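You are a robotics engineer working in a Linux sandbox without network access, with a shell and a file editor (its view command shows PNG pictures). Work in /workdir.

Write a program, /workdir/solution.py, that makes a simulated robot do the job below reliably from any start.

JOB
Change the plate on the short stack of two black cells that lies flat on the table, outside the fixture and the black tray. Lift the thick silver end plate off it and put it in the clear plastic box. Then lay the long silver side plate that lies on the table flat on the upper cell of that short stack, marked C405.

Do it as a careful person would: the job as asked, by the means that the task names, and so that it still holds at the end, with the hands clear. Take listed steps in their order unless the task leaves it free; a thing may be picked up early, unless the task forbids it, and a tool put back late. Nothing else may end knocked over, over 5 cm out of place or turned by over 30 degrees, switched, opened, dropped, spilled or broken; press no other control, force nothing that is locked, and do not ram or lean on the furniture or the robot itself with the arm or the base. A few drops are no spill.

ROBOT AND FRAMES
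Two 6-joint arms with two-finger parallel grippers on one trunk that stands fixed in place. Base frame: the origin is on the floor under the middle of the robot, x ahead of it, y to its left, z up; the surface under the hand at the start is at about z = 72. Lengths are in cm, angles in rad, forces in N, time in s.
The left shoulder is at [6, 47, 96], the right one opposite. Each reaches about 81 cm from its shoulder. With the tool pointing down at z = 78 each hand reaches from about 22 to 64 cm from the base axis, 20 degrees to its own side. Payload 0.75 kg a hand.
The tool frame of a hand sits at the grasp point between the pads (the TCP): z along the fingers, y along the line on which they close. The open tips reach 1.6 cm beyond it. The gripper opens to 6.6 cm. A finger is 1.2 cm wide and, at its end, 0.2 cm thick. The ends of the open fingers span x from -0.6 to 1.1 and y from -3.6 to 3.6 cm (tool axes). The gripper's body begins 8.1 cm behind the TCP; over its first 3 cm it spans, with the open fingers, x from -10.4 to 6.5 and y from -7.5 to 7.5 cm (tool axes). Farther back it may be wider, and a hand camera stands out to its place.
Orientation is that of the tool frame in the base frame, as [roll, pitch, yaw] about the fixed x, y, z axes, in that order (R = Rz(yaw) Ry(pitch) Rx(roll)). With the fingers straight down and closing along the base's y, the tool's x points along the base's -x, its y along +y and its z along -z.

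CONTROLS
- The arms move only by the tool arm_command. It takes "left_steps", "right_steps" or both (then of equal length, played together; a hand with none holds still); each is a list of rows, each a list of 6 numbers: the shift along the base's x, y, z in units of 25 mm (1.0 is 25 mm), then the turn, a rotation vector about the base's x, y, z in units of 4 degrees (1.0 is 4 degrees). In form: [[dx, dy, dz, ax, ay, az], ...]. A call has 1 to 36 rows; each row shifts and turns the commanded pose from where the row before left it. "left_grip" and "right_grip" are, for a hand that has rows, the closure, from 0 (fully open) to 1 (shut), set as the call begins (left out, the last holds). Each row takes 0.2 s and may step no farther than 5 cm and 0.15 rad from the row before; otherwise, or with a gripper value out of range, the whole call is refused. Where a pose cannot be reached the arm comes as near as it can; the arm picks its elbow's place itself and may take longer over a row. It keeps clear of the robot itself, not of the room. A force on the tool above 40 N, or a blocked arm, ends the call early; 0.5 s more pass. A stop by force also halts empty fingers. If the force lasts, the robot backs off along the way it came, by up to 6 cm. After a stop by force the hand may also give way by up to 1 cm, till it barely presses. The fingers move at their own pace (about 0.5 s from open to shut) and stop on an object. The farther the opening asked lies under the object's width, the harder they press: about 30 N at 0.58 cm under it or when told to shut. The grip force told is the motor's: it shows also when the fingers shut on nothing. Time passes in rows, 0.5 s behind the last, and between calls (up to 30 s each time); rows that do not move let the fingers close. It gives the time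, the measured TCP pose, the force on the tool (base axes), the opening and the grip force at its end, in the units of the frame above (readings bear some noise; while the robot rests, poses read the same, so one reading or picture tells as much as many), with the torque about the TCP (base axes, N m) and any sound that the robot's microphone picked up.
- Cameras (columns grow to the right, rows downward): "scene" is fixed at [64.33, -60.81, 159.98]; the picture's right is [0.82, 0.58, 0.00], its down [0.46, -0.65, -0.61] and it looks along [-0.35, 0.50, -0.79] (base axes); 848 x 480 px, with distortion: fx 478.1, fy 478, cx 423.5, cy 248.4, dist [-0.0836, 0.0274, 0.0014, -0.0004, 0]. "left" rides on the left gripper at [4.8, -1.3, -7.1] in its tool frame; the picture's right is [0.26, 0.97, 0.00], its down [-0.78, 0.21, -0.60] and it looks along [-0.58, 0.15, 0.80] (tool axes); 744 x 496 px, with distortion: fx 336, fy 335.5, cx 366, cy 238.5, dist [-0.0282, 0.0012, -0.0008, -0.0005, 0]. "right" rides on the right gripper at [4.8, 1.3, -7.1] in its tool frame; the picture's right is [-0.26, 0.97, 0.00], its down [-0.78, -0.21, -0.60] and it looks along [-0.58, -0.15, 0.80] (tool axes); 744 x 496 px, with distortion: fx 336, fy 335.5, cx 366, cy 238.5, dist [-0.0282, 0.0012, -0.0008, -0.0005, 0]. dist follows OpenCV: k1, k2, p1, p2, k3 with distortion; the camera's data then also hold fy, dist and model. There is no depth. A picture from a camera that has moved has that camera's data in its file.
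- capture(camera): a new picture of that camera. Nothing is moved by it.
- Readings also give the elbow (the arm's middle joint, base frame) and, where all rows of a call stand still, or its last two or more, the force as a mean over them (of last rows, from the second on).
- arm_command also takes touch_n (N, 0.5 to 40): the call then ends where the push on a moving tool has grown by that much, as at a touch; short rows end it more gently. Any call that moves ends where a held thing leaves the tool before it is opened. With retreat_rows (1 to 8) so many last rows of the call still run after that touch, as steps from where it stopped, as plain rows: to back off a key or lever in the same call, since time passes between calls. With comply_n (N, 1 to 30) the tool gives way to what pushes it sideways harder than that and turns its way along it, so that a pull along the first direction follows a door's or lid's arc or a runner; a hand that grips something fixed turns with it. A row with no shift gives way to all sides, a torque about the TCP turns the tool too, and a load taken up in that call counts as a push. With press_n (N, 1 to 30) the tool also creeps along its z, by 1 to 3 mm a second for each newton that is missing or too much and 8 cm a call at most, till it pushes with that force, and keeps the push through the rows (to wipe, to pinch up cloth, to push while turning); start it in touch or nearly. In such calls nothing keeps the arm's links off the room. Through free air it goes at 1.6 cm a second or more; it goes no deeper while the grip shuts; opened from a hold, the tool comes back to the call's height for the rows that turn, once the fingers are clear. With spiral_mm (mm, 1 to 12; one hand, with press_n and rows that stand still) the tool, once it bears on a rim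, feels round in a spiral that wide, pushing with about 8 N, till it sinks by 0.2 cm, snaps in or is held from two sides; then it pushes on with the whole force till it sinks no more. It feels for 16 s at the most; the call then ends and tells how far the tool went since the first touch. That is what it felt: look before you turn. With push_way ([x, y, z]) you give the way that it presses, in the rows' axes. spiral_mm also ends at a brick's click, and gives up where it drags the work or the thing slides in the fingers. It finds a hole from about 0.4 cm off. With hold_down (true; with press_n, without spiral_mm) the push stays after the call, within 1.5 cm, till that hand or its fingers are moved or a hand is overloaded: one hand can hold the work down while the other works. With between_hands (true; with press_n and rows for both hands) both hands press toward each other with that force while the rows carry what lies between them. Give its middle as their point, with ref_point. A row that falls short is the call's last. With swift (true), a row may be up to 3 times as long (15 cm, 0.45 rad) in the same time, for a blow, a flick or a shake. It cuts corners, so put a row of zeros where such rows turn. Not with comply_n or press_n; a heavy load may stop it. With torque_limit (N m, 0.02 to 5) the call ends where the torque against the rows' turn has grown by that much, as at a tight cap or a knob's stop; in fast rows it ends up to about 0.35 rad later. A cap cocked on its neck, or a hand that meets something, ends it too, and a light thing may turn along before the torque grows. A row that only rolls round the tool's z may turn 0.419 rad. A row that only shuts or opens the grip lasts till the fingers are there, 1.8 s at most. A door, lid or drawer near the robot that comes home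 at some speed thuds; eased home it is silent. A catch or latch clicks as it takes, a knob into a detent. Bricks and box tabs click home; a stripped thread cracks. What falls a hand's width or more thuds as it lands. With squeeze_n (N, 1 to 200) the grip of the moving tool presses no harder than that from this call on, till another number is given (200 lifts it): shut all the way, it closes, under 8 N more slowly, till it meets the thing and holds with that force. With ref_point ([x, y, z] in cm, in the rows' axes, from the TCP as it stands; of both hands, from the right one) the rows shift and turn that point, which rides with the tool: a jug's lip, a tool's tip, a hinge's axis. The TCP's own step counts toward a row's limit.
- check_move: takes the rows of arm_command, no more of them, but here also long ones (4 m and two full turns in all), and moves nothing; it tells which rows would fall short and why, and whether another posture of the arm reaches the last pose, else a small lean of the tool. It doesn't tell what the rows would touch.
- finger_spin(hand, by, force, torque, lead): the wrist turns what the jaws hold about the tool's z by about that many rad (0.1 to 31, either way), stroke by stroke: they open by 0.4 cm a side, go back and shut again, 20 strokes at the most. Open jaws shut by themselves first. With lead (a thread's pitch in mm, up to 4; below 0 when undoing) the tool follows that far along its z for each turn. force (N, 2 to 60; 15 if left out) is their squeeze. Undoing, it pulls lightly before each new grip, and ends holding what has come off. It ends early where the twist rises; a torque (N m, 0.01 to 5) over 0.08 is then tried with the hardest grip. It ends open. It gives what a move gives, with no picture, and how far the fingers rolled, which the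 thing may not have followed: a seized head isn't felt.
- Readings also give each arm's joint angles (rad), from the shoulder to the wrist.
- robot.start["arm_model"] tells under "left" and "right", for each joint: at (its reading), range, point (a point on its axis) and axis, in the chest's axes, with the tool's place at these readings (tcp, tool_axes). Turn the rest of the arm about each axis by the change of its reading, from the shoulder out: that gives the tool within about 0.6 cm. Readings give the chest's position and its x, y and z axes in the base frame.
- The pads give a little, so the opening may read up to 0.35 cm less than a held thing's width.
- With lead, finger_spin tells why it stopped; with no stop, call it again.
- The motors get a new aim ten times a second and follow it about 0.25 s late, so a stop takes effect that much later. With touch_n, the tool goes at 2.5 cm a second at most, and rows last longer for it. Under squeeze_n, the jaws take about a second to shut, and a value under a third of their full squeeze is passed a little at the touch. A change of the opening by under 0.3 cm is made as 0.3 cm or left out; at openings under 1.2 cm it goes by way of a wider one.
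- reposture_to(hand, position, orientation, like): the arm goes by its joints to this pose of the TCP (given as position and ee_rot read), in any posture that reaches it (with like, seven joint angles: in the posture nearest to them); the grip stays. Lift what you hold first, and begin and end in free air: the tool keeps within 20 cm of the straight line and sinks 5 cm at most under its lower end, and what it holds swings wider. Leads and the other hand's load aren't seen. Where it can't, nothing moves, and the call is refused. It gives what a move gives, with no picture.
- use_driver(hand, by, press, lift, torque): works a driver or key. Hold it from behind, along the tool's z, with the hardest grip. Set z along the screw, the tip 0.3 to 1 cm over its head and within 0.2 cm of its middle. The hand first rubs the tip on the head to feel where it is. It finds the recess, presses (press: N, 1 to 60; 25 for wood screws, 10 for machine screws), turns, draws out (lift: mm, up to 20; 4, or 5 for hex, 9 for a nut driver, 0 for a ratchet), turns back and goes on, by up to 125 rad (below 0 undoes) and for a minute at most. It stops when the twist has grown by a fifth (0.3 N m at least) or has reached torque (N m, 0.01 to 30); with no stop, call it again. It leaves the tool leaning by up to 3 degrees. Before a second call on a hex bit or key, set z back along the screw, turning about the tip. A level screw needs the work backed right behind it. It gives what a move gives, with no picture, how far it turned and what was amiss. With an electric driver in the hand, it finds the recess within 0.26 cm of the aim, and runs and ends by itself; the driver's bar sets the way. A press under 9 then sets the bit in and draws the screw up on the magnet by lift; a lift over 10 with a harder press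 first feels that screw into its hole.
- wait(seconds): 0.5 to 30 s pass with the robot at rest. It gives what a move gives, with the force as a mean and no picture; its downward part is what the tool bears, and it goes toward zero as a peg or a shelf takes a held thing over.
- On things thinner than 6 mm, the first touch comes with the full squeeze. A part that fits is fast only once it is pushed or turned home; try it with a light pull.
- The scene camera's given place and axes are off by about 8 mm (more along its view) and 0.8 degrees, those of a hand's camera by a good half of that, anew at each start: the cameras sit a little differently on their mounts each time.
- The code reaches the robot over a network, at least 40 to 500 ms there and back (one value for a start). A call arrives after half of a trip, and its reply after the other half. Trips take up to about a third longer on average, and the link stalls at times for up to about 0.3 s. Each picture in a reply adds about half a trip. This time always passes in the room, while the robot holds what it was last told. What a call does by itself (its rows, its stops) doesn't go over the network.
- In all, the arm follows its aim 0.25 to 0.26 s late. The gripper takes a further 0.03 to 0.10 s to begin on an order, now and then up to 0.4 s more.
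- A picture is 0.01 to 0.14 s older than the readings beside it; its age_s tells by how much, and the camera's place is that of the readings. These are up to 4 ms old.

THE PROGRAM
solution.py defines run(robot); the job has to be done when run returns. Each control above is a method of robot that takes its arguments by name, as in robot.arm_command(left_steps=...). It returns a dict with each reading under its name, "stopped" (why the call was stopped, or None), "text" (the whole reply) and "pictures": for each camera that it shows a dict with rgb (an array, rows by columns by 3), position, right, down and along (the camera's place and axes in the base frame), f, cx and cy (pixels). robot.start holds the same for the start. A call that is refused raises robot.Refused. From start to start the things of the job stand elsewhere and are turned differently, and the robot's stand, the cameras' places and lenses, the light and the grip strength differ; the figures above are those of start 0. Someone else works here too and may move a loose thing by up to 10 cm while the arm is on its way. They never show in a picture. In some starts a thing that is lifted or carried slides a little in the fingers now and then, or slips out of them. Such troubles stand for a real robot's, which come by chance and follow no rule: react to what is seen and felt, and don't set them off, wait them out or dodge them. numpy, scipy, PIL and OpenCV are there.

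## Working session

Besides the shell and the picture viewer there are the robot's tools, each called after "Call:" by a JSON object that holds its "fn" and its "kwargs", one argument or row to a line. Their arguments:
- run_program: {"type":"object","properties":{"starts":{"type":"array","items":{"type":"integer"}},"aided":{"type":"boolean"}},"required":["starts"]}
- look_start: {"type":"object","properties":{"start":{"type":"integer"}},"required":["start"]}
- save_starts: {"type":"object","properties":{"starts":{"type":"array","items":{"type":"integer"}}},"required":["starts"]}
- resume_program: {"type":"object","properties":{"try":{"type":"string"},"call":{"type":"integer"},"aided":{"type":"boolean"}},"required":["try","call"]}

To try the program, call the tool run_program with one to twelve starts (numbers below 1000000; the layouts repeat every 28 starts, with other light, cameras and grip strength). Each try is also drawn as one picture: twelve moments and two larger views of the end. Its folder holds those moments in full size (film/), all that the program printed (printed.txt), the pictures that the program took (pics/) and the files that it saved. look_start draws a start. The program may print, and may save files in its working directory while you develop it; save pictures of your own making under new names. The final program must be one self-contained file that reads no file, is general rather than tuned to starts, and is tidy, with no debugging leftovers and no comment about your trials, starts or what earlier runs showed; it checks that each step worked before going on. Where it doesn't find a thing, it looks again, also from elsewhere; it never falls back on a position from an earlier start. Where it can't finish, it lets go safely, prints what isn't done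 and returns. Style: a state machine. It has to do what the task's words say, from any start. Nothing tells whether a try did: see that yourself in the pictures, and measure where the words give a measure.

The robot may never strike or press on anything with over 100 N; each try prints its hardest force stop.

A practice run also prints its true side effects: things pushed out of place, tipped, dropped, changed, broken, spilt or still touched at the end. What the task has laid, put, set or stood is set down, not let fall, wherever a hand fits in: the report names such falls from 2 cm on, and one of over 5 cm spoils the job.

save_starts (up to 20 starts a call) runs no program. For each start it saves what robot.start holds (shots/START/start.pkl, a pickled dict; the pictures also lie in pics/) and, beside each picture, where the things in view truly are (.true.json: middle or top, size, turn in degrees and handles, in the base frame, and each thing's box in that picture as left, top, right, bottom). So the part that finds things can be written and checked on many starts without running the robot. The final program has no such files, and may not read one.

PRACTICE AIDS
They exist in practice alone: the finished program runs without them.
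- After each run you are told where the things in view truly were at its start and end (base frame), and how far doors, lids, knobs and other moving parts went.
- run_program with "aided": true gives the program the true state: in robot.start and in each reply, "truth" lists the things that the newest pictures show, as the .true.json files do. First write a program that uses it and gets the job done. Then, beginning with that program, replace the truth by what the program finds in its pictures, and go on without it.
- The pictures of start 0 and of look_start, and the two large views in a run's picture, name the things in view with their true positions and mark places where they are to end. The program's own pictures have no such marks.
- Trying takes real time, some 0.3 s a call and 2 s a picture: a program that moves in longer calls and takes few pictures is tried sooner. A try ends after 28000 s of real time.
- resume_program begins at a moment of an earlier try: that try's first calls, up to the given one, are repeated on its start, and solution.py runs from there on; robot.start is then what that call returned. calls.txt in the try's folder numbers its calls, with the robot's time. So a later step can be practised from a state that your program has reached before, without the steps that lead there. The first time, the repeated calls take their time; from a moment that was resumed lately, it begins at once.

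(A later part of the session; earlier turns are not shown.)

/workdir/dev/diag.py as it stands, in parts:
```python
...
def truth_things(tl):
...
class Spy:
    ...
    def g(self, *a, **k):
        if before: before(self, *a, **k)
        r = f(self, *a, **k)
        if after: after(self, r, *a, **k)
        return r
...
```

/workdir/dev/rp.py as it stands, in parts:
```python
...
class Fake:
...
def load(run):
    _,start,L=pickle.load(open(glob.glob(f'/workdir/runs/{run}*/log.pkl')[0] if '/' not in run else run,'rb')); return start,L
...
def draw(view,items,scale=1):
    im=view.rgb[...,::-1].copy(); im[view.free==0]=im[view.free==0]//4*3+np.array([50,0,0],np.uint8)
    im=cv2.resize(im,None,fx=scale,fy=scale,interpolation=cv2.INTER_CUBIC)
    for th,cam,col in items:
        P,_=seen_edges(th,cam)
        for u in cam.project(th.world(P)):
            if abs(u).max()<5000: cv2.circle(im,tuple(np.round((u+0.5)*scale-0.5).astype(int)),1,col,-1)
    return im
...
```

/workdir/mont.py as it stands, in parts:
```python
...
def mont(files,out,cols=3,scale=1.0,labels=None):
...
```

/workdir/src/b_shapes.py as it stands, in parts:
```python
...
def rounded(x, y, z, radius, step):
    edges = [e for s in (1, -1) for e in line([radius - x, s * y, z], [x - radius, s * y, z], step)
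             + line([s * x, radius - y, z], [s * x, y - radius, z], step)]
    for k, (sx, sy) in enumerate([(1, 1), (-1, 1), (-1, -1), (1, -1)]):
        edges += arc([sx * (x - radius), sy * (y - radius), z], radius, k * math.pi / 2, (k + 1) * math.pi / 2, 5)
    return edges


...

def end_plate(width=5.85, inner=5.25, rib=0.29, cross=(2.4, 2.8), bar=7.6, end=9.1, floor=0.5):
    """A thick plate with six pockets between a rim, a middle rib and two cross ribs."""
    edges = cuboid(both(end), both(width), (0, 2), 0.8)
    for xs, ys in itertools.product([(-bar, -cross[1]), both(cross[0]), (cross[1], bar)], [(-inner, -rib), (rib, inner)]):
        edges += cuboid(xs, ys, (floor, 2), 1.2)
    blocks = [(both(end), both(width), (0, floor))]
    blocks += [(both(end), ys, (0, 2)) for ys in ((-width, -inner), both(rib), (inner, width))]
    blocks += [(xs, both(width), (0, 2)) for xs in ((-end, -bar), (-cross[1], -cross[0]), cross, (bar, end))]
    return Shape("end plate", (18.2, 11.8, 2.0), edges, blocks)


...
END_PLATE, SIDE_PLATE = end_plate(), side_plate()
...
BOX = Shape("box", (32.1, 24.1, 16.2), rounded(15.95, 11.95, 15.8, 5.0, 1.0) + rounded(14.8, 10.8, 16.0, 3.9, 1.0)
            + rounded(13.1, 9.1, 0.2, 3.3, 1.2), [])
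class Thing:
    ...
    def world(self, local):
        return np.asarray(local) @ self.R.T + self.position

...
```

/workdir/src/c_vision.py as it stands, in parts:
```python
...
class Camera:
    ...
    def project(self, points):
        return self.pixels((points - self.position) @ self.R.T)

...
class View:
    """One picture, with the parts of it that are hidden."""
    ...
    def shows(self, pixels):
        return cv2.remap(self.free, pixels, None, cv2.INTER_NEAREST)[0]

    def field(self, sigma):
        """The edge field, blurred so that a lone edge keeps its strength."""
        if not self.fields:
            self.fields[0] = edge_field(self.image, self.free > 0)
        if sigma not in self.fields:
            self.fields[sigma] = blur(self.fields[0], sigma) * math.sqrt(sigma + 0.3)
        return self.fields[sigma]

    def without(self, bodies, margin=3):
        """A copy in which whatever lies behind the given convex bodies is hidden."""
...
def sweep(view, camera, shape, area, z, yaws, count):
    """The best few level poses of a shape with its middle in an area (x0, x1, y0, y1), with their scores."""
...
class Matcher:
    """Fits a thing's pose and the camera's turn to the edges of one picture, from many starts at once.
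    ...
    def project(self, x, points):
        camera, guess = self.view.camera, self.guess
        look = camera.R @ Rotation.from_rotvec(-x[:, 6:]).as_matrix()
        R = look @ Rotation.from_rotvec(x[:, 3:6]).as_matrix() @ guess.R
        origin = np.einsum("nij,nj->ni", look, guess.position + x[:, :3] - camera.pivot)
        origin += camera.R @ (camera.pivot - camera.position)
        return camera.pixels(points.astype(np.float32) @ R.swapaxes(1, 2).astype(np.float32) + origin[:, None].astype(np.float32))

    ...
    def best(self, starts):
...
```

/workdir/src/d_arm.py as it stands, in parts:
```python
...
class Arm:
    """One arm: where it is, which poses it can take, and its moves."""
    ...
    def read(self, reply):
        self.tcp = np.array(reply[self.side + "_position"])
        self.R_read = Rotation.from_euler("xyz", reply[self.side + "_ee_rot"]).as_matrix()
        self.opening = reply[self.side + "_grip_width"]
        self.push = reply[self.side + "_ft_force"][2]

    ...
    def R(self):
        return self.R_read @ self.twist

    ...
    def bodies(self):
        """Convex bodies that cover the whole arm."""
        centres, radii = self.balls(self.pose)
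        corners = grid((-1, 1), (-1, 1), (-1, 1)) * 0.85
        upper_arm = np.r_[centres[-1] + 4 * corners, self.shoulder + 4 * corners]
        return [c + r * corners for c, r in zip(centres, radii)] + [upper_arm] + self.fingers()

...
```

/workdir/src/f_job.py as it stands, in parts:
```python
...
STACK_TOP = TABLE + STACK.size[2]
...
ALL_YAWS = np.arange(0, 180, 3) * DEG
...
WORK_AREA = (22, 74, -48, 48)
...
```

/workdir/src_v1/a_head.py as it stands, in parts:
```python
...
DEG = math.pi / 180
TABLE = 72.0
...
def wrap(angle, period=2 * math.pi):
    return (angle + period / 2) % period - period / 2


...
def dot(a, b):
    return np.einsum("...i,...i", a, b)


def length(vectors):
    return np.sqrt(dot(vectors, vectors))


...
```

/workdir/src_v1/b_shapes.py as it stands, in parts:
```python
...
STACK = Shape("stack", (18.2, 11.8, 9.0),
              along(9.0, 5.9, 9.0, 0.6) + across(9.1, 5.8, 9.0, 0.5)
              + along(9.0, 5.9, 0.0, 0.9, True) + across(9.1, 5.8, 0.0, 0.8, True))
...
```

View /workdir/start0/pics/000_scene.png

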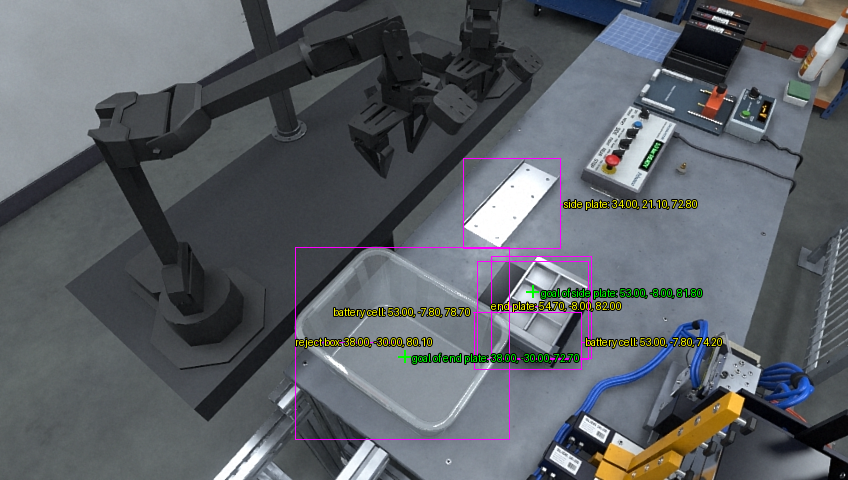

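View /workdir/runs/011_start0/film.png

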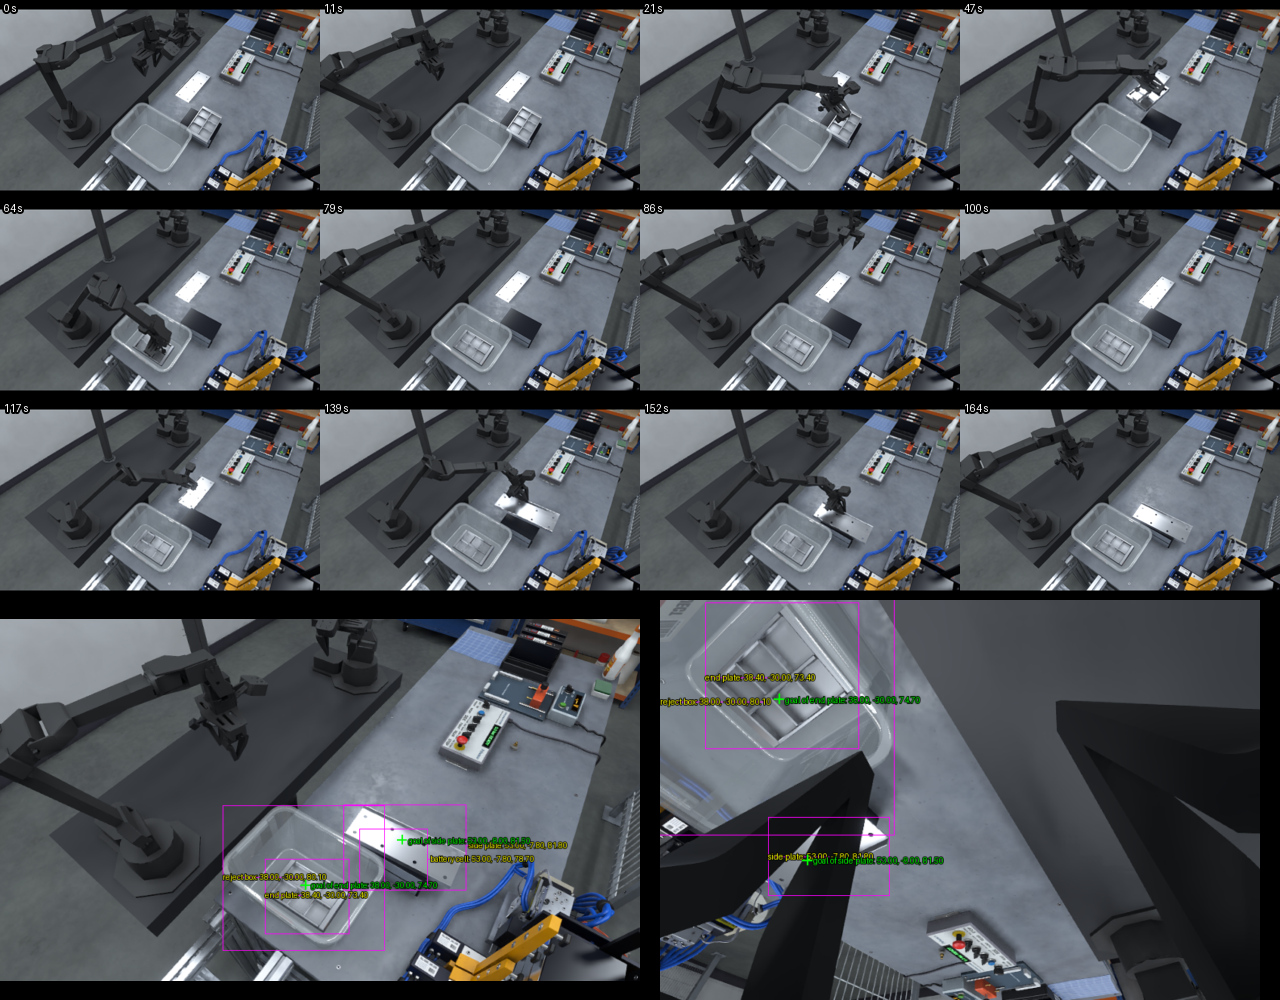

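```bash
cd /workdir; cat dev/h1.py; echo ------; cat dev/p1.py; echo -----; cat dev/t2.py; echo ----; cat mont.py; ls shots/0 shots/0/pics; ls runs/011_start0 runs/011_start0/film
```

```text
exec(open('/workdir/dev/rp.py').read())
def hand_pics(runs,name=None):
    for run in runs:
        for p in pics(run):
            if p['cam']!='scene' and p['state'] in('approach','grasp') and (name is None or p['shape']==name): yield p
def report(p,m):
    tr=p['T'][SH[p['shape']]]; a=p['arm']; dy=wrap(m.thing.yaw-tr.yaw,math.pi); turn=rz(-dy)@m.turn
    tip=a.tcp+a.R_read@TIP; rel=rz(-dy)@(m.thing.position-(a.tcp+m.turn@a.R_read@TIP))
    return tr.position-rel-tip, cv2.Rodrigues(a.R_read.T@turn@a.R_read)[0].ravel()/DEG, cv2.Rodrigues(turn)[0].ravel()/DEG
if __name__=='__main__':
    ims=[];lab=[]
    for p in hand_pics(sys.argv[2:],sys.argv[1].replace('_',' ')):
        tr=p['T'][SH[p['shape']]]
        if tr.raw['tilt']>3: continue
        v=view_of(p,False); t0=time.time(); out=[]
        for n in(3000,10000):
            m=Matcher(v,tr,np.array([1.2,1.2,0.6,0,0,4*DEG,3.5*DEG,3.5*DEG,0])).best(n); e,tw,tb=report(p,m); out.append(f'q{m.quality:.2f} tip {e.round(1)} tw {tw.round(1)}')
        print(p['run'],p['n'],p['cam'][0],p['state'][:4],(p['arm'].pose[3:5]/DEG).round(),' | '.join(out),'%.1fs'%(time.time()-t0))
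        ims.append(draw(v,[(m.thing,v.camera.turned(m.turn),(0,255,0))])[:330]); lab.append(f"{p['run'][-6:]} {p['n']} q{m.quality:.2f}")
    for k in range(0,len(ims),15): mont(ims[k:k+15],f'view/h{k//15}.png',3,0.9,lab[k:k+15])
------
import sys,json,time,pickle,glob; sys.path.insert(0,'/workdir')
for f in('a_head','b_shapes','c_vision','d_arm','e_plan'): exec(open(f'/workdir/src/{f}.py').read())
np.set_printoptions(suppress=True,precision=1,linewidth=220)
src=open('/workdir/dev/lib.py').read(); exec(src[src.index('def truth_things'):])
class R_: pass
def relative(thing, rows):
    rows=np.array(rows); return np.c_[thing.position+turned(rows[:,:3],thing.yaw),rows[:,3]+thing.yaw,rows[:,4]]
for s in map(int,sys.argv[1:] or range(28)):
    d,T=shot(s); r=R_(); r.start=d; arms=[Arm(r,'left'),Arm(r,'right')]
    st=T['stack']; p=st.position; b=p+[-2.9,49.8,0]
    obs=[TABLE_TOP,PLATFORM,TRUNK,obstacle_of(st),obstacle_of(T["box"]),Block(p+[51,-23,0],np.array([30,40]),130,0),Block(p+[44,-42,0],np.array([30,40]),79,0),
         Block(b+[2.5,11,0],np.array([8,19]),77.5,0),Block(b+[0,11,0],np.array([3.5,15]),81.5,0)]
    rooms={a:Room(obs) for a in arms}
    for name in('end plate','side plate'):
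        part=T[name]; t0=time.time(); out=f'{s:2d} {name[:4]}'
        if name=='end plate':
            goals=relative(T['box'],[[x,0,0.25,yaw,(x/3)**2] for x,yaw in grid(range(-2,3),(0,math.pi))])
            stages=relative(st,[[x,y,9,yaw,1.5+(x/7)**2+(y/3)**2] for x,y,yaw in grid((-4.5,-2.5,0,2.5,4.5),(-1.5,0,1.5),np.arange(0,360,15)*DEG)])
            stages=np.r_[stages,[[x,p[1]+y,TABLE,yaw,3.5] for x,y,yaw in grid(range(30,46,4),range(-2,16,4),np.arange(0,360,20)*DEG)]]
            rooms={a:Room(obs+[obstacle_of(T['side plate'])]) for a in arms}
        else:
            rooms={a:Room(obs) for a in arms}
            goals=relative(st,[[x,y,9,yaw*DEG+half,(yaw/18)**2+(x*x+y*y)/1.0] for x,y,yaw,half in grid((-1.2,-0.6,0,0.6,1.2),(-1.2,-0.6,0,0.6,1.2),range(-40,41,5),(0,math.pi))])
            stages=np.array([[x,p[1]+y,TABLE,yaw,3] for x,y,yaw in grid(range(38,60,5),range(16,33,5),np.arange(0,360,20)*DEG)])
        for k in range(3):
            L=legs(rooms,part,goals,stages); 
            for n,l in enumerate(L[:20]):
                load=load_of(part.shape,l.grip)
                rt=rooms[l.arm].route(l.arm,l.arm.within_reach(raised(l.pick,2+l.grip.droop),0.3),l.arm.within_reach(raised(l.place,4+l.grip.droop),0.3),load)
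                if rt is not None: break
            if not L: out+=' NONE'; break
            g=l.grip; c=l.place[:3]-turned(np.array([g.x,g.y,g.z]),l.place[3]-g.heading); yaw=l.place[3]-g.heading
            out+=f' | {l.arm.side[0]}#{n} c{l.cost:.1f} g({g.x:.1f},{g.y:.1f}) l{g.lean/DEG:.0f} h{wrap(l.pick[3])/DEG:.0f}>{wrap(l.place[3])/DEG:.0f} at{(c-(T["box"] if l.final and name=="end plate" else st).position)[:2]} gap{rooms[l.arm].hand_gap(l.arm,np.array([l.pick,l.place]))} r{l.arm.posture(np.array([l.pick,l.place])).reach} rt{None if rt is None else (len(rt),round(max(q[2] for q in rt)))}'
            if l.final: break
            part=Thing(part.shape,c,rz(yaw))
        print(out,"%.1fs"%(time.time()-t0),flush=True)
-----
exec(open('/workdir/dev/lib.py').read())
D=np.radians
ims=[]
for side in('left','right'):
    M=[]
    for s in range(40):
        d,T=shot(s); v=View(d['pictures'][side]); g=v.image[...,0]; M.append(g<55)
    m=(np.mean(M,0)*255).astype(np.uint8); im=cv2.cvtColor(255-m,cv2.COLOR_GRAY2BGR)
    p=np.array(d[side+'_position']); R=rpy(d[side+'_ee_rot'])
    for f in fingers(6.6):
        for u in v.camera.project(f@R.T+p): cv2.circle(im,tuple(np.round(u).astype(int)),3,(0,0,255),-1)
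    ims.append(im)
mont(ims,'view/a.png',2,1.2)
for s in range(24):
    d,T=shot(s); out=f'{s:2d}'
    for side,name in(('left','side plate'),('right','end plate')):
        p=np.array(d[side+'_position']); R=rpy(d[side+'_ee_rot'])
        v=View(d['pictures'][side],p).without([f@R.T+p for f in fingers(6.6)],margin=12)
        tr=T[name]; m=Matcher(v); res=[]
        for wx in(-3,0,3):
          for wy in(-3,0,3):
            w=D([wx,wy,0]); cam=v.camera.turned(rot(w)); x,y,z=tr.position
            for c in sweep(v,cam,tr.shape,(x-3,x+3,y-3,y+3),z,tr.yaw+D(np.arange(-9,10,3)),1): res.append((c.quality,c,w))
        res.sort(key=lambda r:-r[0]); rr=[]
        for q,c,w in res[:3]:
            x0=np.r_[c.position-tr.position,0,0,c.yaw-tr.yaw,w]; x0[5]=np.radians(dyaw(c.yaw,tr.yaw))
            x,q,sh=m.refine(tr,x0,np.array([2,2,0.6,1e-4,1e-4,0.2,0.06,0.06,1e-4]),(5.0,3.0,3.0,1.5,1.5,0.7,0.7))
            rr.append((q*max(sh,0.4),q,sh,x))
        _,q,sh,x=max(rr,key=lambda r:r[0])
        th,cam=m.pose(tr,x); back=rz(-x[5]); pos=p+back@(th.position-p)
        out+=f' | q{q:.2f} sh{sh:.2f} dp{pos-tr.position} w{np.degrees(rotvec(back@rot(x[6:]))).round(1)}'.ljust(66)
    print(out)
----
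import cv2,numpy as np,sys
def mont(files,out,cols=3,scale=1.0,labels=None):
    ims=[]
    for i,f in enumerate(files):
        im=cv2.imread(f) if isinstance(f,str) else f
        im=cv2.resize(im,None,fx=scale,fy=scale,interpolation=cv2.INTER_AREA if scale<1 else cv2.INTER_CUBIC)
        if labels: cv2.putText(im,str(labels[i]),(5,20),0,0.7,(0,255,255),2)
        ims.append(im)
    h=max(i.shape[0] for i in ims); w=max(i.shape[1] for i in ims)
    rows=(len(ims)+cols-1)//cols
    M=np.zeros((rows*h,cols*w,3),np.uint8)
    for i,im in enumerate(ims):
        r,c=divmod(i,cols); M[r*h:r*h+im.shape[0],c*w:c*w+im.shape[1]]=im
    cv2.imwrite(out,M)
if __name__=='__main__':
    for k in range(3):
        ss=range(k*12,k*12+12)
        mont([f'shots/{s}/pics/000_scene.png' for s in ss],f'view/m{k}.png',3,0.75,list(ss))
shots/0:
pics
start.pkl

shots/0/pics:
000_left.json
000_left.png
000_left.true.json
000_right.json
000_right.png
000_right.true.json
000_scene.json
000_scene.png
000_scene.true.json
runs/011_start0:
calls.txt
film
film.png
log.pkl
pics
printed.txt
solution.py

runs/011_start0/film:
00_0s.png
01_11s.png
02_21s.png
03_47s.png
04_64s.png
05_79s.png
06_86s.png
07_100s.png
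08_117s.png
09_139s.png
10_152s.png
11_164s.png
```

```bash
cd /workdir; sed -i 's/def end_plate(width=5.85, inner=5.25, rib=0.29, cross=(2.4, 2.8), bar=7.6, end=9.1, floor=0.5)/def end_plate(width=5.85, inner=5.28, rib=0.3, cross=(2.41, 2.8), bar=7.5, end=9.05, floor=0.52)/' src/b_shapes.py
cat > dev/s1.py <<'EOF'
exec(open('/workdir/dev/rp.py').read())
def shot(s):
    d=pickle.load(open(f'/workdir/shots/{s}/start.pkl','rb')); tl=json.load(open(f'/workdir/shots/{s}/pics/000_scene.true.json'))
    if isinstance(tl,dict): tl=tl.get('things',tl)
    return d,truth_things(tl)
def scene(d):
    arms=[Arm(Fake(d),s) for s in('left','right')]
    return View(d['pictures']['scene']).without([b for a in arms for b in a.bodies()],4)
if __name__=='__main__':
  for s in map(int,sys.argv[1:] or range(40)):
    d,T=shot(s); v=scene(d); out=f'{s:2d}'
    for sh in(END_PLATE,SIDE_PLATE,BOX):
        t0=time.time(); C=[]
        for z in([TABLE] if sh is BOX else [TABLE,STACK_TOP]): C+=sweep(v,v.camera,sh,WORK_AREA,z,ALL_YAWS,4)
        t1=time.time(); R=[]
        for sc,c in C:
            m=Matcher(v,c,np.array([1,1,1,0,0,2*DEG,0,0,0])).best(60)
            ray=m.thing.position-v.camera.position; tr=T[sh]; p=m.thing.position+ray*(tr.position[2]-m.thing.position[2])/ray[2]
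            ok=length((p-tr.position)[:2])<4.2 and abs(wrap(m.thing.yaw-tr.yaw,math.pi))<4*DEG
            R.append((m.quality,ok,sc,m.thing.position[2]-tr.position[2],p-tr.position,c.position[2]==round(tr.position[2])))
        R.sort(key=lambda r:-r[0]); g=[r for r in R if r[1]]; b=[r for r in R if not r[1]]
        out+=f' | {sh.name[:4]} '+(f'q{g[0][0]:.2f} s{g[0][2]:.2f} dz{g[0][3]:4.1f} {g[0][4][:2].round(1)}'.ljust(32) if g else 'MISS'.ljust(32))+(f' f{b[0][0]:.2f}' if b else '')+('' if R[0][1] else ' BAD')
    print(out,'%.1f %.1f'%(t1-t0,time.time()-t1),flush=True)
EOF
python3 dev/s1.py
```

```text
 0 | end  q0.58 s0.28 dz-0.3 [ 0.7 -1.6]   f0.37 | side q0.55 s0.23 dz-0.4 [ 0.9 -1.4]   f0.36 | box q0.58 s0.23 dz 0.5 [ 0.8 -1.5]   0.3 0.0
 1 | end  q0.46 s0.26 dz-0.3 [ 0.4 -0.1]   f0.26 | side q0.65 s0.29 dz 0.1 [ 0.6 -0. ]   f0.32 | box q0.52 s0.25 dz 0.2 [ 0.4 -0.2]   f0.27 0.3 0.0
 2 | end  q0.53 s0.26 dz-1.8 [ 1.7 -0.3]   f0.36 | side q0.49 s0.22 dz-0.9 [ 1.4 -0.7]   f0.36 | box q0.40 s0.31 dz 0.0 [ 1.9 -1.6]   0.3 0.0
 3 | end  q0.42 s0.34 dz-0.2 [ 0.7 -1.4]   f0.32 | side MISS                             f0.30 BAD | box q0.58 s0.28 dz 0.4 [ 0.6 -1.5]   0.3 0.0
 4 | end  q0.53 s0.20 dz-0.1 [-1.5  1.1]   f0.34 | side q0.51 s0.25 dz-0.1 [-1.9  1.2]   f0.37 | box q0.55 s0.27 dz 0.6 [-2.3  1.1]   0.3 0.0
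 5 | end  q0.58 s0.30 dz-0.6 [-0.3 -0.5]   f0.33 | side q0.63 s0.41 dz-0.2 [-0.4 -0.7]   f0.44 | box q0.50 s0.30 dz 1.6 [-0.1 -0.4]   f0.31 0.3 0.0
 6 | end  q0.58 s0.30 dz 0.1 [-1.8  0.4]   f0.36 | side q0.55 s0.21 dz 0.9 [-2.3  0.7]   f0.37 | box q0.57 s0.34 dz 1.6 [-1.6  0.2]   f0.32 0.3 0.0
 7 | end  q0.49 s0.23 dz-2.7 [ 0.6 -1.3]   f0.35 | side q0.42 s0.23 dz-2.6 [ 1.1 -1.9]   f0.33 | box q0.60 s0.24 dz-0.6 [ 0.7 -0.5]   0.3 0.0
 8 | end  q0.52 s0.39 dz-3.1 [ 0.3 -0.5]   f0.31 | side q0.59 s0.34 dz-1.9 [ 0.4 -0.8]   f0.37 | box q0.68 s0.40 dz-0.8 [0.4 0. ]     f0.34 0.3 0.0
 9 | end  q0.60 s0.42 dz 1.3 [-2.1 -1.3]   f0.38 | side q0.50 s0.23 dz 0.7 [-2.1 -1.3]   f0.35 | box q0.40 s0.20 dz 1.1 [-2.1 -1.8]   f0.25 0.3 0.0
10 | end  q0.47 s0.40 dz 0.4 [-0.7 -2.7]   f0.36 | side q0.61 s0.28 dz-0.0 [-0.4 -3. ]   f0.30 | box q0.54 s0.17 dz 1.1 [-0.7 -2.6]   f0.18 0.3 0.0
11 | end  q0.56 s0.32 dz 0.1 [ 0.1 -0.2]   f0.26 | side q0.59 s0.23 dz 0.2 [ 0.1 -0.7]   f0.36 | box q0.41 s0.29 dz 0.2 [ 0.3 -0.9]   f0.27 0.3 0.0
12 | end  q0.60 s0.44 dz 0.3 [0.6 1.4]     f0.33 | side q0.33 s0.31 dz 0.1 [1.7 0.6]     f0.33 BAD | box q0.55 s0.28 dz 2.3 [-0.1  1.4]   0.3 0.0
13 | end  q0.39 s0.32 dz 1.1 [-0.1  0.1]   f0.29 | side MISS                             f0.38 BAD | box q0.51 s0.26 dz 1.6 [-0.3 -0.1]   0.3 0.0
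14 | end  q0.56 s0.27 dz 0.2 [-0.1  0.8]   f0.29 | side q0.40 s0.25 dz-0.2 [-0.5  1.1]   f0.27 | box MISS                             f0.30 BAD 0.3 0.0
15 | end  q0.38 s0.19 dz-0.3 [-2.1 -1.3]   f0.29 | side q0.56 s0.29 dz 0.7 [-2.3 -1.6]   | box q0.59 s0.18 dz 1.4 [-2.2 -1.4]   0.3 0.0
16 | end  q0.50 s0.24 dz 0.2 [0.9 0.8]     f0.31 | side q0.58 s0.23 dz-0.4 [0.2 0.5]     f0.34 | box q0.61 s0.28 dz 1.2 [1.1 0.3]     f0.36 0.3 0.0
17 | end  q0.45 s0.35 dz 2.1 [1.3 0.4]     f0.35 | side q0.65 s0.26 dz 2.9 [1.5 0.9]     f0.33 | box q0.64 s0.22 dz 2.3 [1.1 0.2]     0.3 0.0
18 | end  q0.51 s0.27 dz-0.2 [1.3 0.3]     | side q0.59 s0.41 dz 0.0 [1.6 0.3]     | box q0.40 s0.20 dz-0.1 [1.2 0.8]     f0.21 0.3 0.0
19 | end  q0.56 s0.25 dz 0.2 [1.  0.4]     f0.33 | side q0.54 s0.30 dz 0.8 [1.2 0.6]     f0.41 | box q0.40 s0.31 dz 1.4 [1.  0.2]     f0.27 0.3 0.0
20 | end  q0.57 s0.30 dz 1.2 [0.2 0.9]     f0.34 | side q0.73 s0.27 dz 3.7 [-0.   1.7]   f0.42 | box q0.59 s0.25 dz 3.2 [0.2 0.5]     0.3 0.0
21 | end  q0.55 s0.39 dz-0.1 [ 1.  -0.8]   f0.26 | side q0.57 s0.32 dz-0.9 [ 0.8 -1.3]   f0.27 | box q0.34 s0.19 dz 0.9 [ 1.2 -0.9]   f0.28 0.3 0.0
22 | end  q0.41 s0.34 dz-1.2 [-0.6 -0.3]   f0.34 | side q0.37 s0.24 dz 0.0 [-0.7 -0.2]   f0.31 | box q0.58 s0.45 dz-0.9 [0.  0.3]     0.3 0.0
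23 | end  q0.55 s0.43 dz 0.5 [-2.  -0.5]   f0.30 | side q0.68 s0.28 dz 0.8 [-2.3 -0.5]   f0.29 | box q0.50 s0.24 dz 2.8 [-2.  -0.9]   f0.28 0.3 0.0
24 | end  q0.48 s0.26 dz-0.3 [0.9 0.3]     f0.30 | side q0.59 s0.23 dz 0.8 [1.2 0.7]     f0.24 | box q0.61 s0.28 dz 1.1 [0.7 0.4]     0.3 0.0
25 | end  q0.53 s0.43 dz-0.0 [-0.5  0.2]   f0.30 | side q0.63 s0.30 dz 0.1 [-0.1  0. ]   f0.37 | box q0.53 s0.46 dz 0.3 [-0.6  0.4]   f0.36 0.3 0.0
26 | end  q0.55 s0.44 dz-1.2 [-0.3 -0.3]   f0.34 | side q0.64 s0.28 dz-1.1 [-0.6 -0.9]   f0.27 | box q0.48 s0.26 dz 0.3 [ 0.1 -0.3]   f0.27 0.2 0.0
27 | end  q0.48 s0.39 dz-1.3 [-0.2  1.1]   f0.29 | side q0.65 s0.30 dz-0.7 [-0.1  1.1]   f0.34 | box q0.58 s0.21 dz-0.4 [-0.   1.3]   f0.36 0.3 0.0
28 | end  q0.41 s0.22 dz-0.6 [ 1.4 -1.1]   f0.29 | side MISS                             f0.28 BAD | box q0.74 s0.29 dz-0.3 [ 1.4 -0.8]   f0.43 0.3 0.0
29 | end  q0.43 s0.21 dz-2.7 [-0.2 -0.6]   f0.24 | side q0.61 s0.35 dz-0.8 [-0.1 -1.3]   f0.39 | box q0.50 s0.30 dz 0.5 [ 0.4 -0.2]   0.3 0.0
30 | end  q0.52 s0.40 dz 0.7 [1.3 0.8]     f0.30 | side q0.47 s0.21 dz 1.4 [1.4 1.2]     f0.31 | box q0.54 s0.28 dz 1.5 [1.2 0.5]     0.2 0.0
31 | end  q0.56 s0.27 dz-0.1 [-1.7  0.1]   f0.37 | side q0.61 s0.28 dz 0.9 [-1.7  0.5]   f0.31 | box q0.49 s0.35 dz 1.6 [-1.7  0.1]   f0.36 0.3 0.0
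32 | end  q0.56 s0.26 dz-1.4 [0.9 1.4]     f0.35 | side q0.61 s0.22 dz-0.6 [1. 1.]       f0.38 | box q0.36 s0.19 dz-0.3 [1.1 1.6]     f0.25 0.3 0.0
33 | end  q0.55 s0.28 dz-1.3 [-0.6 -1.3]   f0.29 | side q0.53 s0.22 dz-1.4 [-0.5 -1.5]   f0.30 | box q0.56 s0.34 dz 0.9 [-0.3 -1. ]   0.3 0.0
34 | end  q0.53 s0.42 dz 1.1 [-0.3 -1.8]   f0.35 | side q0.66 s0.39 dz 0.4 [-0.3 -1.4]   f0.35 | box q0.40 s0.23 dz 1.2 [-0.7 -2.3]   f0.22 0.3 0.0
35 | end  q0.53 s0.35 dz-1.1 [-0.9  0.4]   f0.32 | side MISS                             f0.33 BAD | box q0.72 s0.25 dz-0.7 [-0.7  0.3]   f0.52 0.3 0.0
36 | end  q0.38 s0.30 dz-0.7 [-0.9 -2.9]   f0.27 | side q0.44 s0.21 dz-1.9 [-1.2 -3.1]   f0.32 | box q0.46 s0.24 dz-0.3 [-0.4 -1.3]   f0.24 0.3 0.0
37 | end  q0.60 s0.27 dz-0.6 [0.4 0.7]     f0.35 | side q0.57 s0.35 dz-0.8 [0.4 0.4]     f0.32 | box q0.62 s0.26 dz 0.4 [0.7 0.7]     0.3 0.0
38 | end  q0.55 s0.46 dz 0.2 [ 2.1 -0.7]   f0.36 | side q0.71 s0.27 dz 1.7 [ 2.1 -0.5]   | box q0.53 s0.18 dz 1.5 [ 2.  -0.8]   f0.34 0.3 0.0
39 | end  q0.45 s0.24 dz-1.7 [-0.5  2.1]   | side q0.60 s0.24 dz-0.8 [-0.3  0.3]   f0.38 | box q0.44 s0.29 dz 0.4 [-0.3  1.1]   f0.28 0.3 0.0
```

```bash
cd /workdir; cat > dev/s2.py <<'EOF'
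exec(open('/workdir/dev/s1.py').read().split("if __name__")[0])
ims=[];lab=[]
for s,sh in[(3,SIDE_PLATE),(12,SIDE_PLATE),(13,SIDE_PLATE),(28,SIDE_PLATE),(35,SIDE_PLATE),(22,SIDE_PLATE),(14,BOX),(21,BOX),(32,BOX)]:
    d,T=shot(s); v=scene(d); m=Matcher(v,T[sh],np.array([1.5,1.5,1,0,0,1*DEG,0,0,0])).best(1000)
    u=v.camera.project(T[sh].world([0,0,sh.size[2]/2])).astype(int); w=110 if sh is BOX else 80
    a=draw(v,[],3); b=draw(v,[(m.thing,v.camera,(0,255,0))],3)
    x0=max(0,u[0]-w)*3; y0=max(0,u[1]-w)*3
    for im in(a,b): ims.append(cv2.resize(im[y0:y0+6*w,x0:x0+6*w],(320,320))); lab.append(f'{s} q{m.quality:.2f}')
mont(ims,'view/a.png',6,1,lab)
EOF
python3 dev/s2.py
```

```text
(no output)
```

View /workdir/view/a.png

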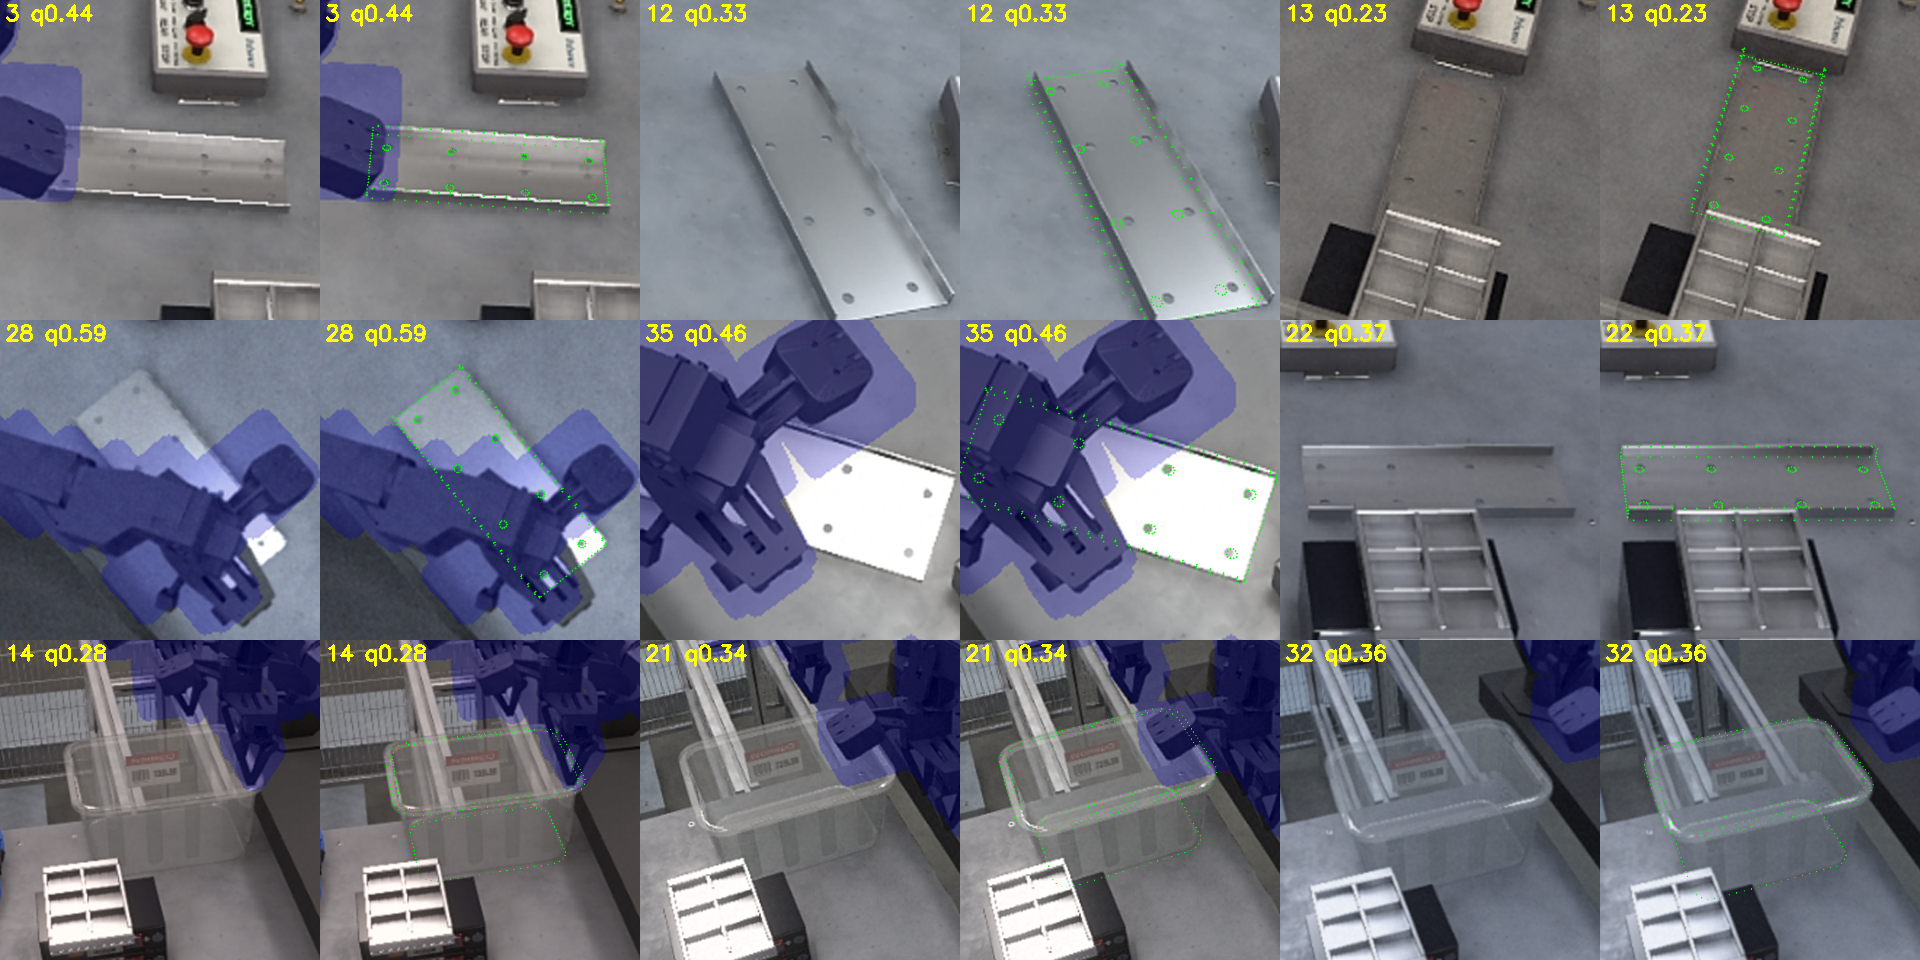

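```bash
cd /workdir; cat > dev/s3.py <<'EOF'
exec(open('/workdir/dev/s1.py').read().split("if __name__")[0])
# per-view pose from the end plate + truth; then the profile of the box rim
def calibrated(s):
    d,T=shot(s); v=scene(d); v.scales=[(2,1),(1.2,1),(0.7,1),(0.7,1)]
    return d,T,v
def resp(v,th,pts,tan):
    a=v.camera.project(th.world(pts)).astype(np.float32)[None]; b=v.camera.project(th.world(pts+0.1*tan)).astype(np.float32)[None]
    w=b-a; n=w[...,::-1]*np.float32([1,-1])/length(w)[...,None]; dd=np.stack([n[...,0]**2-n[...,1]**2,2*n[...,0]*n[...,1]],-1)
    r=dot(cv2.remap(v.field(0.7),a,None,cv2.INTER_LINEAR),dd)[0]; return r.sum()/max(v.shows(a).sum(),0.4*len(r))
D=[]
for s in range(40):
    d,T,v=calibrated(s); v=v.without([T[k].world(k.corners) for k in(STACK,END_PLATE)],6)
    m=Matcher(v,T[BOX],np.array([1.5,1.5,1.2,0,0,1*DEG,0,0,0])).best(3000); D.append((v,m.thing,m.quality,T))
print(np.array([x[2] for x in D]))
def ring(x,y,z,r): e=np.array(rounded(x,y,z,r,1.0)); return e[:,:3],e[:,3:]
print('rim: rows z, columns offset from 15.95')
offs=np.arange(-2.0,0.7,0.15); print('     ',offs)
for z in np.arange(16.8,12.5,-0.3):
    print('%.1f'%z,np.array([np.mean([resp(v,th,*ring(15.95+o,11.95+o,z,5+o)) for v,th,q,T in D]) for o in offs]))
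print('floor'); offs=np.arange(-1.2,1.3,0.15); print('    ',offs)
for z in np.arange(1.5,-0.9,-0.3):
    print('%4.1f'%z,np.array([np.mean([resp(v,th,*ring(13.1+o,9.1+o,z,3.3+o)) for v,th,q,T in D]) for o in offs]))
EOF
python3 dev/s3.py
```

```text
[0.59 0.52 0.42 0.6  0.56 0.5  0.57 0.61 0.68 0.41 0.54 0.43 0.55 0.53 0.33 0.59 0.62 0.64 0.5  0.42 0.59 0.38 0.59 0.51 0.66 0.53 0.49 0.58 0.75 0.5  0.55 0.49 0.4  0.56 0.43 0.71 0.48 0.63 0.53 0.45]
rim: rows z, columns offset from 15.95
      [-2.   -1.85 -1.7  -1.55 -1.4  -1.25 -1.1  -0.95 -0.8  -0.65 -0.5  -0.35 -0.2  -0.05  0.1   0.25  0.4   0.55  0.7 ]
16.8 [0.15 0.17 0.22 0.28 0.34 0.38 0.4  0.41 0.41 0.4  0.4  0.4  0.39 0.37 0.33 0.26 0.2  0.15 0.11]
16.5 [0.14 0.16 0.2  0.27 0.36 0.43 0.46 0.45 0.41 0.39 0.41 0.44 0.46 0.45 0.39 0.3  0.21 0.15 0.12]
16.2 [0.14 0.16 0.2  0.27 0.38 0.47 0.5  0.45 0.38 0.36 0.39 0.45 0.52 0.54 0.48 0.36 0.24 0.17 0.13]
15.9 [0.14 0.17 0.22 0.3  0.41 0.49 0.49 0.41 0.33 0.31 0.35 0.44 0.55 0.62 0.57 0.44 0.3  0.2  0.14]
15.6 [0.16 0.2  0.25 0.33 0.42 0.48 0.46 0.39 0.31 0.28 0.32 0.42 0.54 0.62 0.61 0.5  0.37 0.25 0.17]
15.3 [0.17 0.21 0.26 0.33 0.41 0.46 0.46 0.39 0.32 0.3  0.32 0.4  0.5  0.58 0.58 0.51 0.4  0.29 0.2 ]
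15.0 [0.15 0.19 0.24 0.31 0.39 0.45 0.46 0.41 0.36 0.34 0.35 0.4  0.47 0.51 0.51 0.46 0.38 0.3  0.22]
14.7 [0.12 0.16 0.21 0.27 0.35 0.42 0.45 0.45 0.42 0.39 0.39 0.41 0.44 0.44 0.42 0.39 0.35 0.29 0.23]
14.4 [0.11 0.14 0.19 0.25 0.31 0.37 0.42 0.46 0.45 0.43 0.41 0.41 0.39 0.37 0.35 0.33 0.32 0.28 0.24]
14.1 [0.11 0.15 0.2  0.24 0.28 0.33 0.38 0.42 0.44 0.43 0.41 0.38 0.36 0.33 0.31 0.29 0.29 0.27 0.25]
13.8 [0.12 0.16 0.21 0.24 0.26 0.29 0.32 0.36 0.39 0.39 0.38 0.36 0.33 0.3  0.28 0.27 0.27 0.26 0.25]
13.5 [0.15 0.18 0.21 0.24 0.25 0.25 0.28 0.31 0.34 0.35 0.34 0.32 0.29 0.26 0.25 0.25 0.26 0.26 0.25]
13.2 [0.16 0.18 0.2  0.22 0.22 0.23 0.24 0.26 0.29 0.31 0.31 0.3  0.26 0.23 0.22 0.23 0.24 0.24 0.24]
12.9 [0.17 0.18 0.19 0.2  0.2  0.2  0.21 0.23 0.26 0.28 0.29 0.27 0.25 0.22 0.2  0.2  0.21 0.21 0.21]
12.6 [0.16 0.17 0.17 0.18 0.18 0.19 0.19 0.21 0.23 0.25 0.26 0.25 0.24 0.21 0.19 0.19 0.19 0.19 0.18]
floor
     [-1.2  -1.05 -0.9  -0.75 -0.6  -0.45 -0.3  -0.15 -0.    0.15  0.3   0.45  0.6   0.75  0.9   1.05  1.2 ]
 1.5 [0.17 0.2  0.22 0.24 0.28 0.33 0.38 0.41 0.4  0.35 0.29 0.23 0.19 0.16 0.14 0.12 0.11]
 1.2 [0.16 0.18 0.2  0.23 0.27 0.32 0.38 0.44 0.45 0.42 0.35 0.27 0.21 0.17 0.14 0.12 0.1 ]
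 0.9 [0.14 0.16 0.18 0.21 0.25 0.31 0.38 0.44 0.48 0.48 0.41 0.33 0.24 0.18 0.13 0.11 0.09]
 0.6 [0.13 0.15 0.17 0.2  0.24 0.29 0.35 0.42 0.49 0.51 0.46 0.38 0.28 0.2  0.14 0.11 0.09]
 0.3 [0.12 0.14 0.16 0.19 0.23 0.27 0.32 0.4  0.47 0.5  0.47 0.4  0.31 0.23 0.17 0.13 0.11]
-0.0 [0.12 0.13 0.15 0.17 0.21 0.25 0.3  0.37 0.43 0.46 0.44 0.39 0.32 0.26 0.2  0.16 0.13]
-0.3 [0.12 0.12 0.13 0.16 0.19 0.23 0.28 0.33 0.38 0.42 0.41 0.38 0.33 0.27 0.23 0.19 0.16]
-0.6 [0.12 0.12 0.13 0.15 0.17 0.2  0.24 0.28 0.32 0.36 0.38 0.36 0.33 0.29 0.24 0.21 0.18]
```

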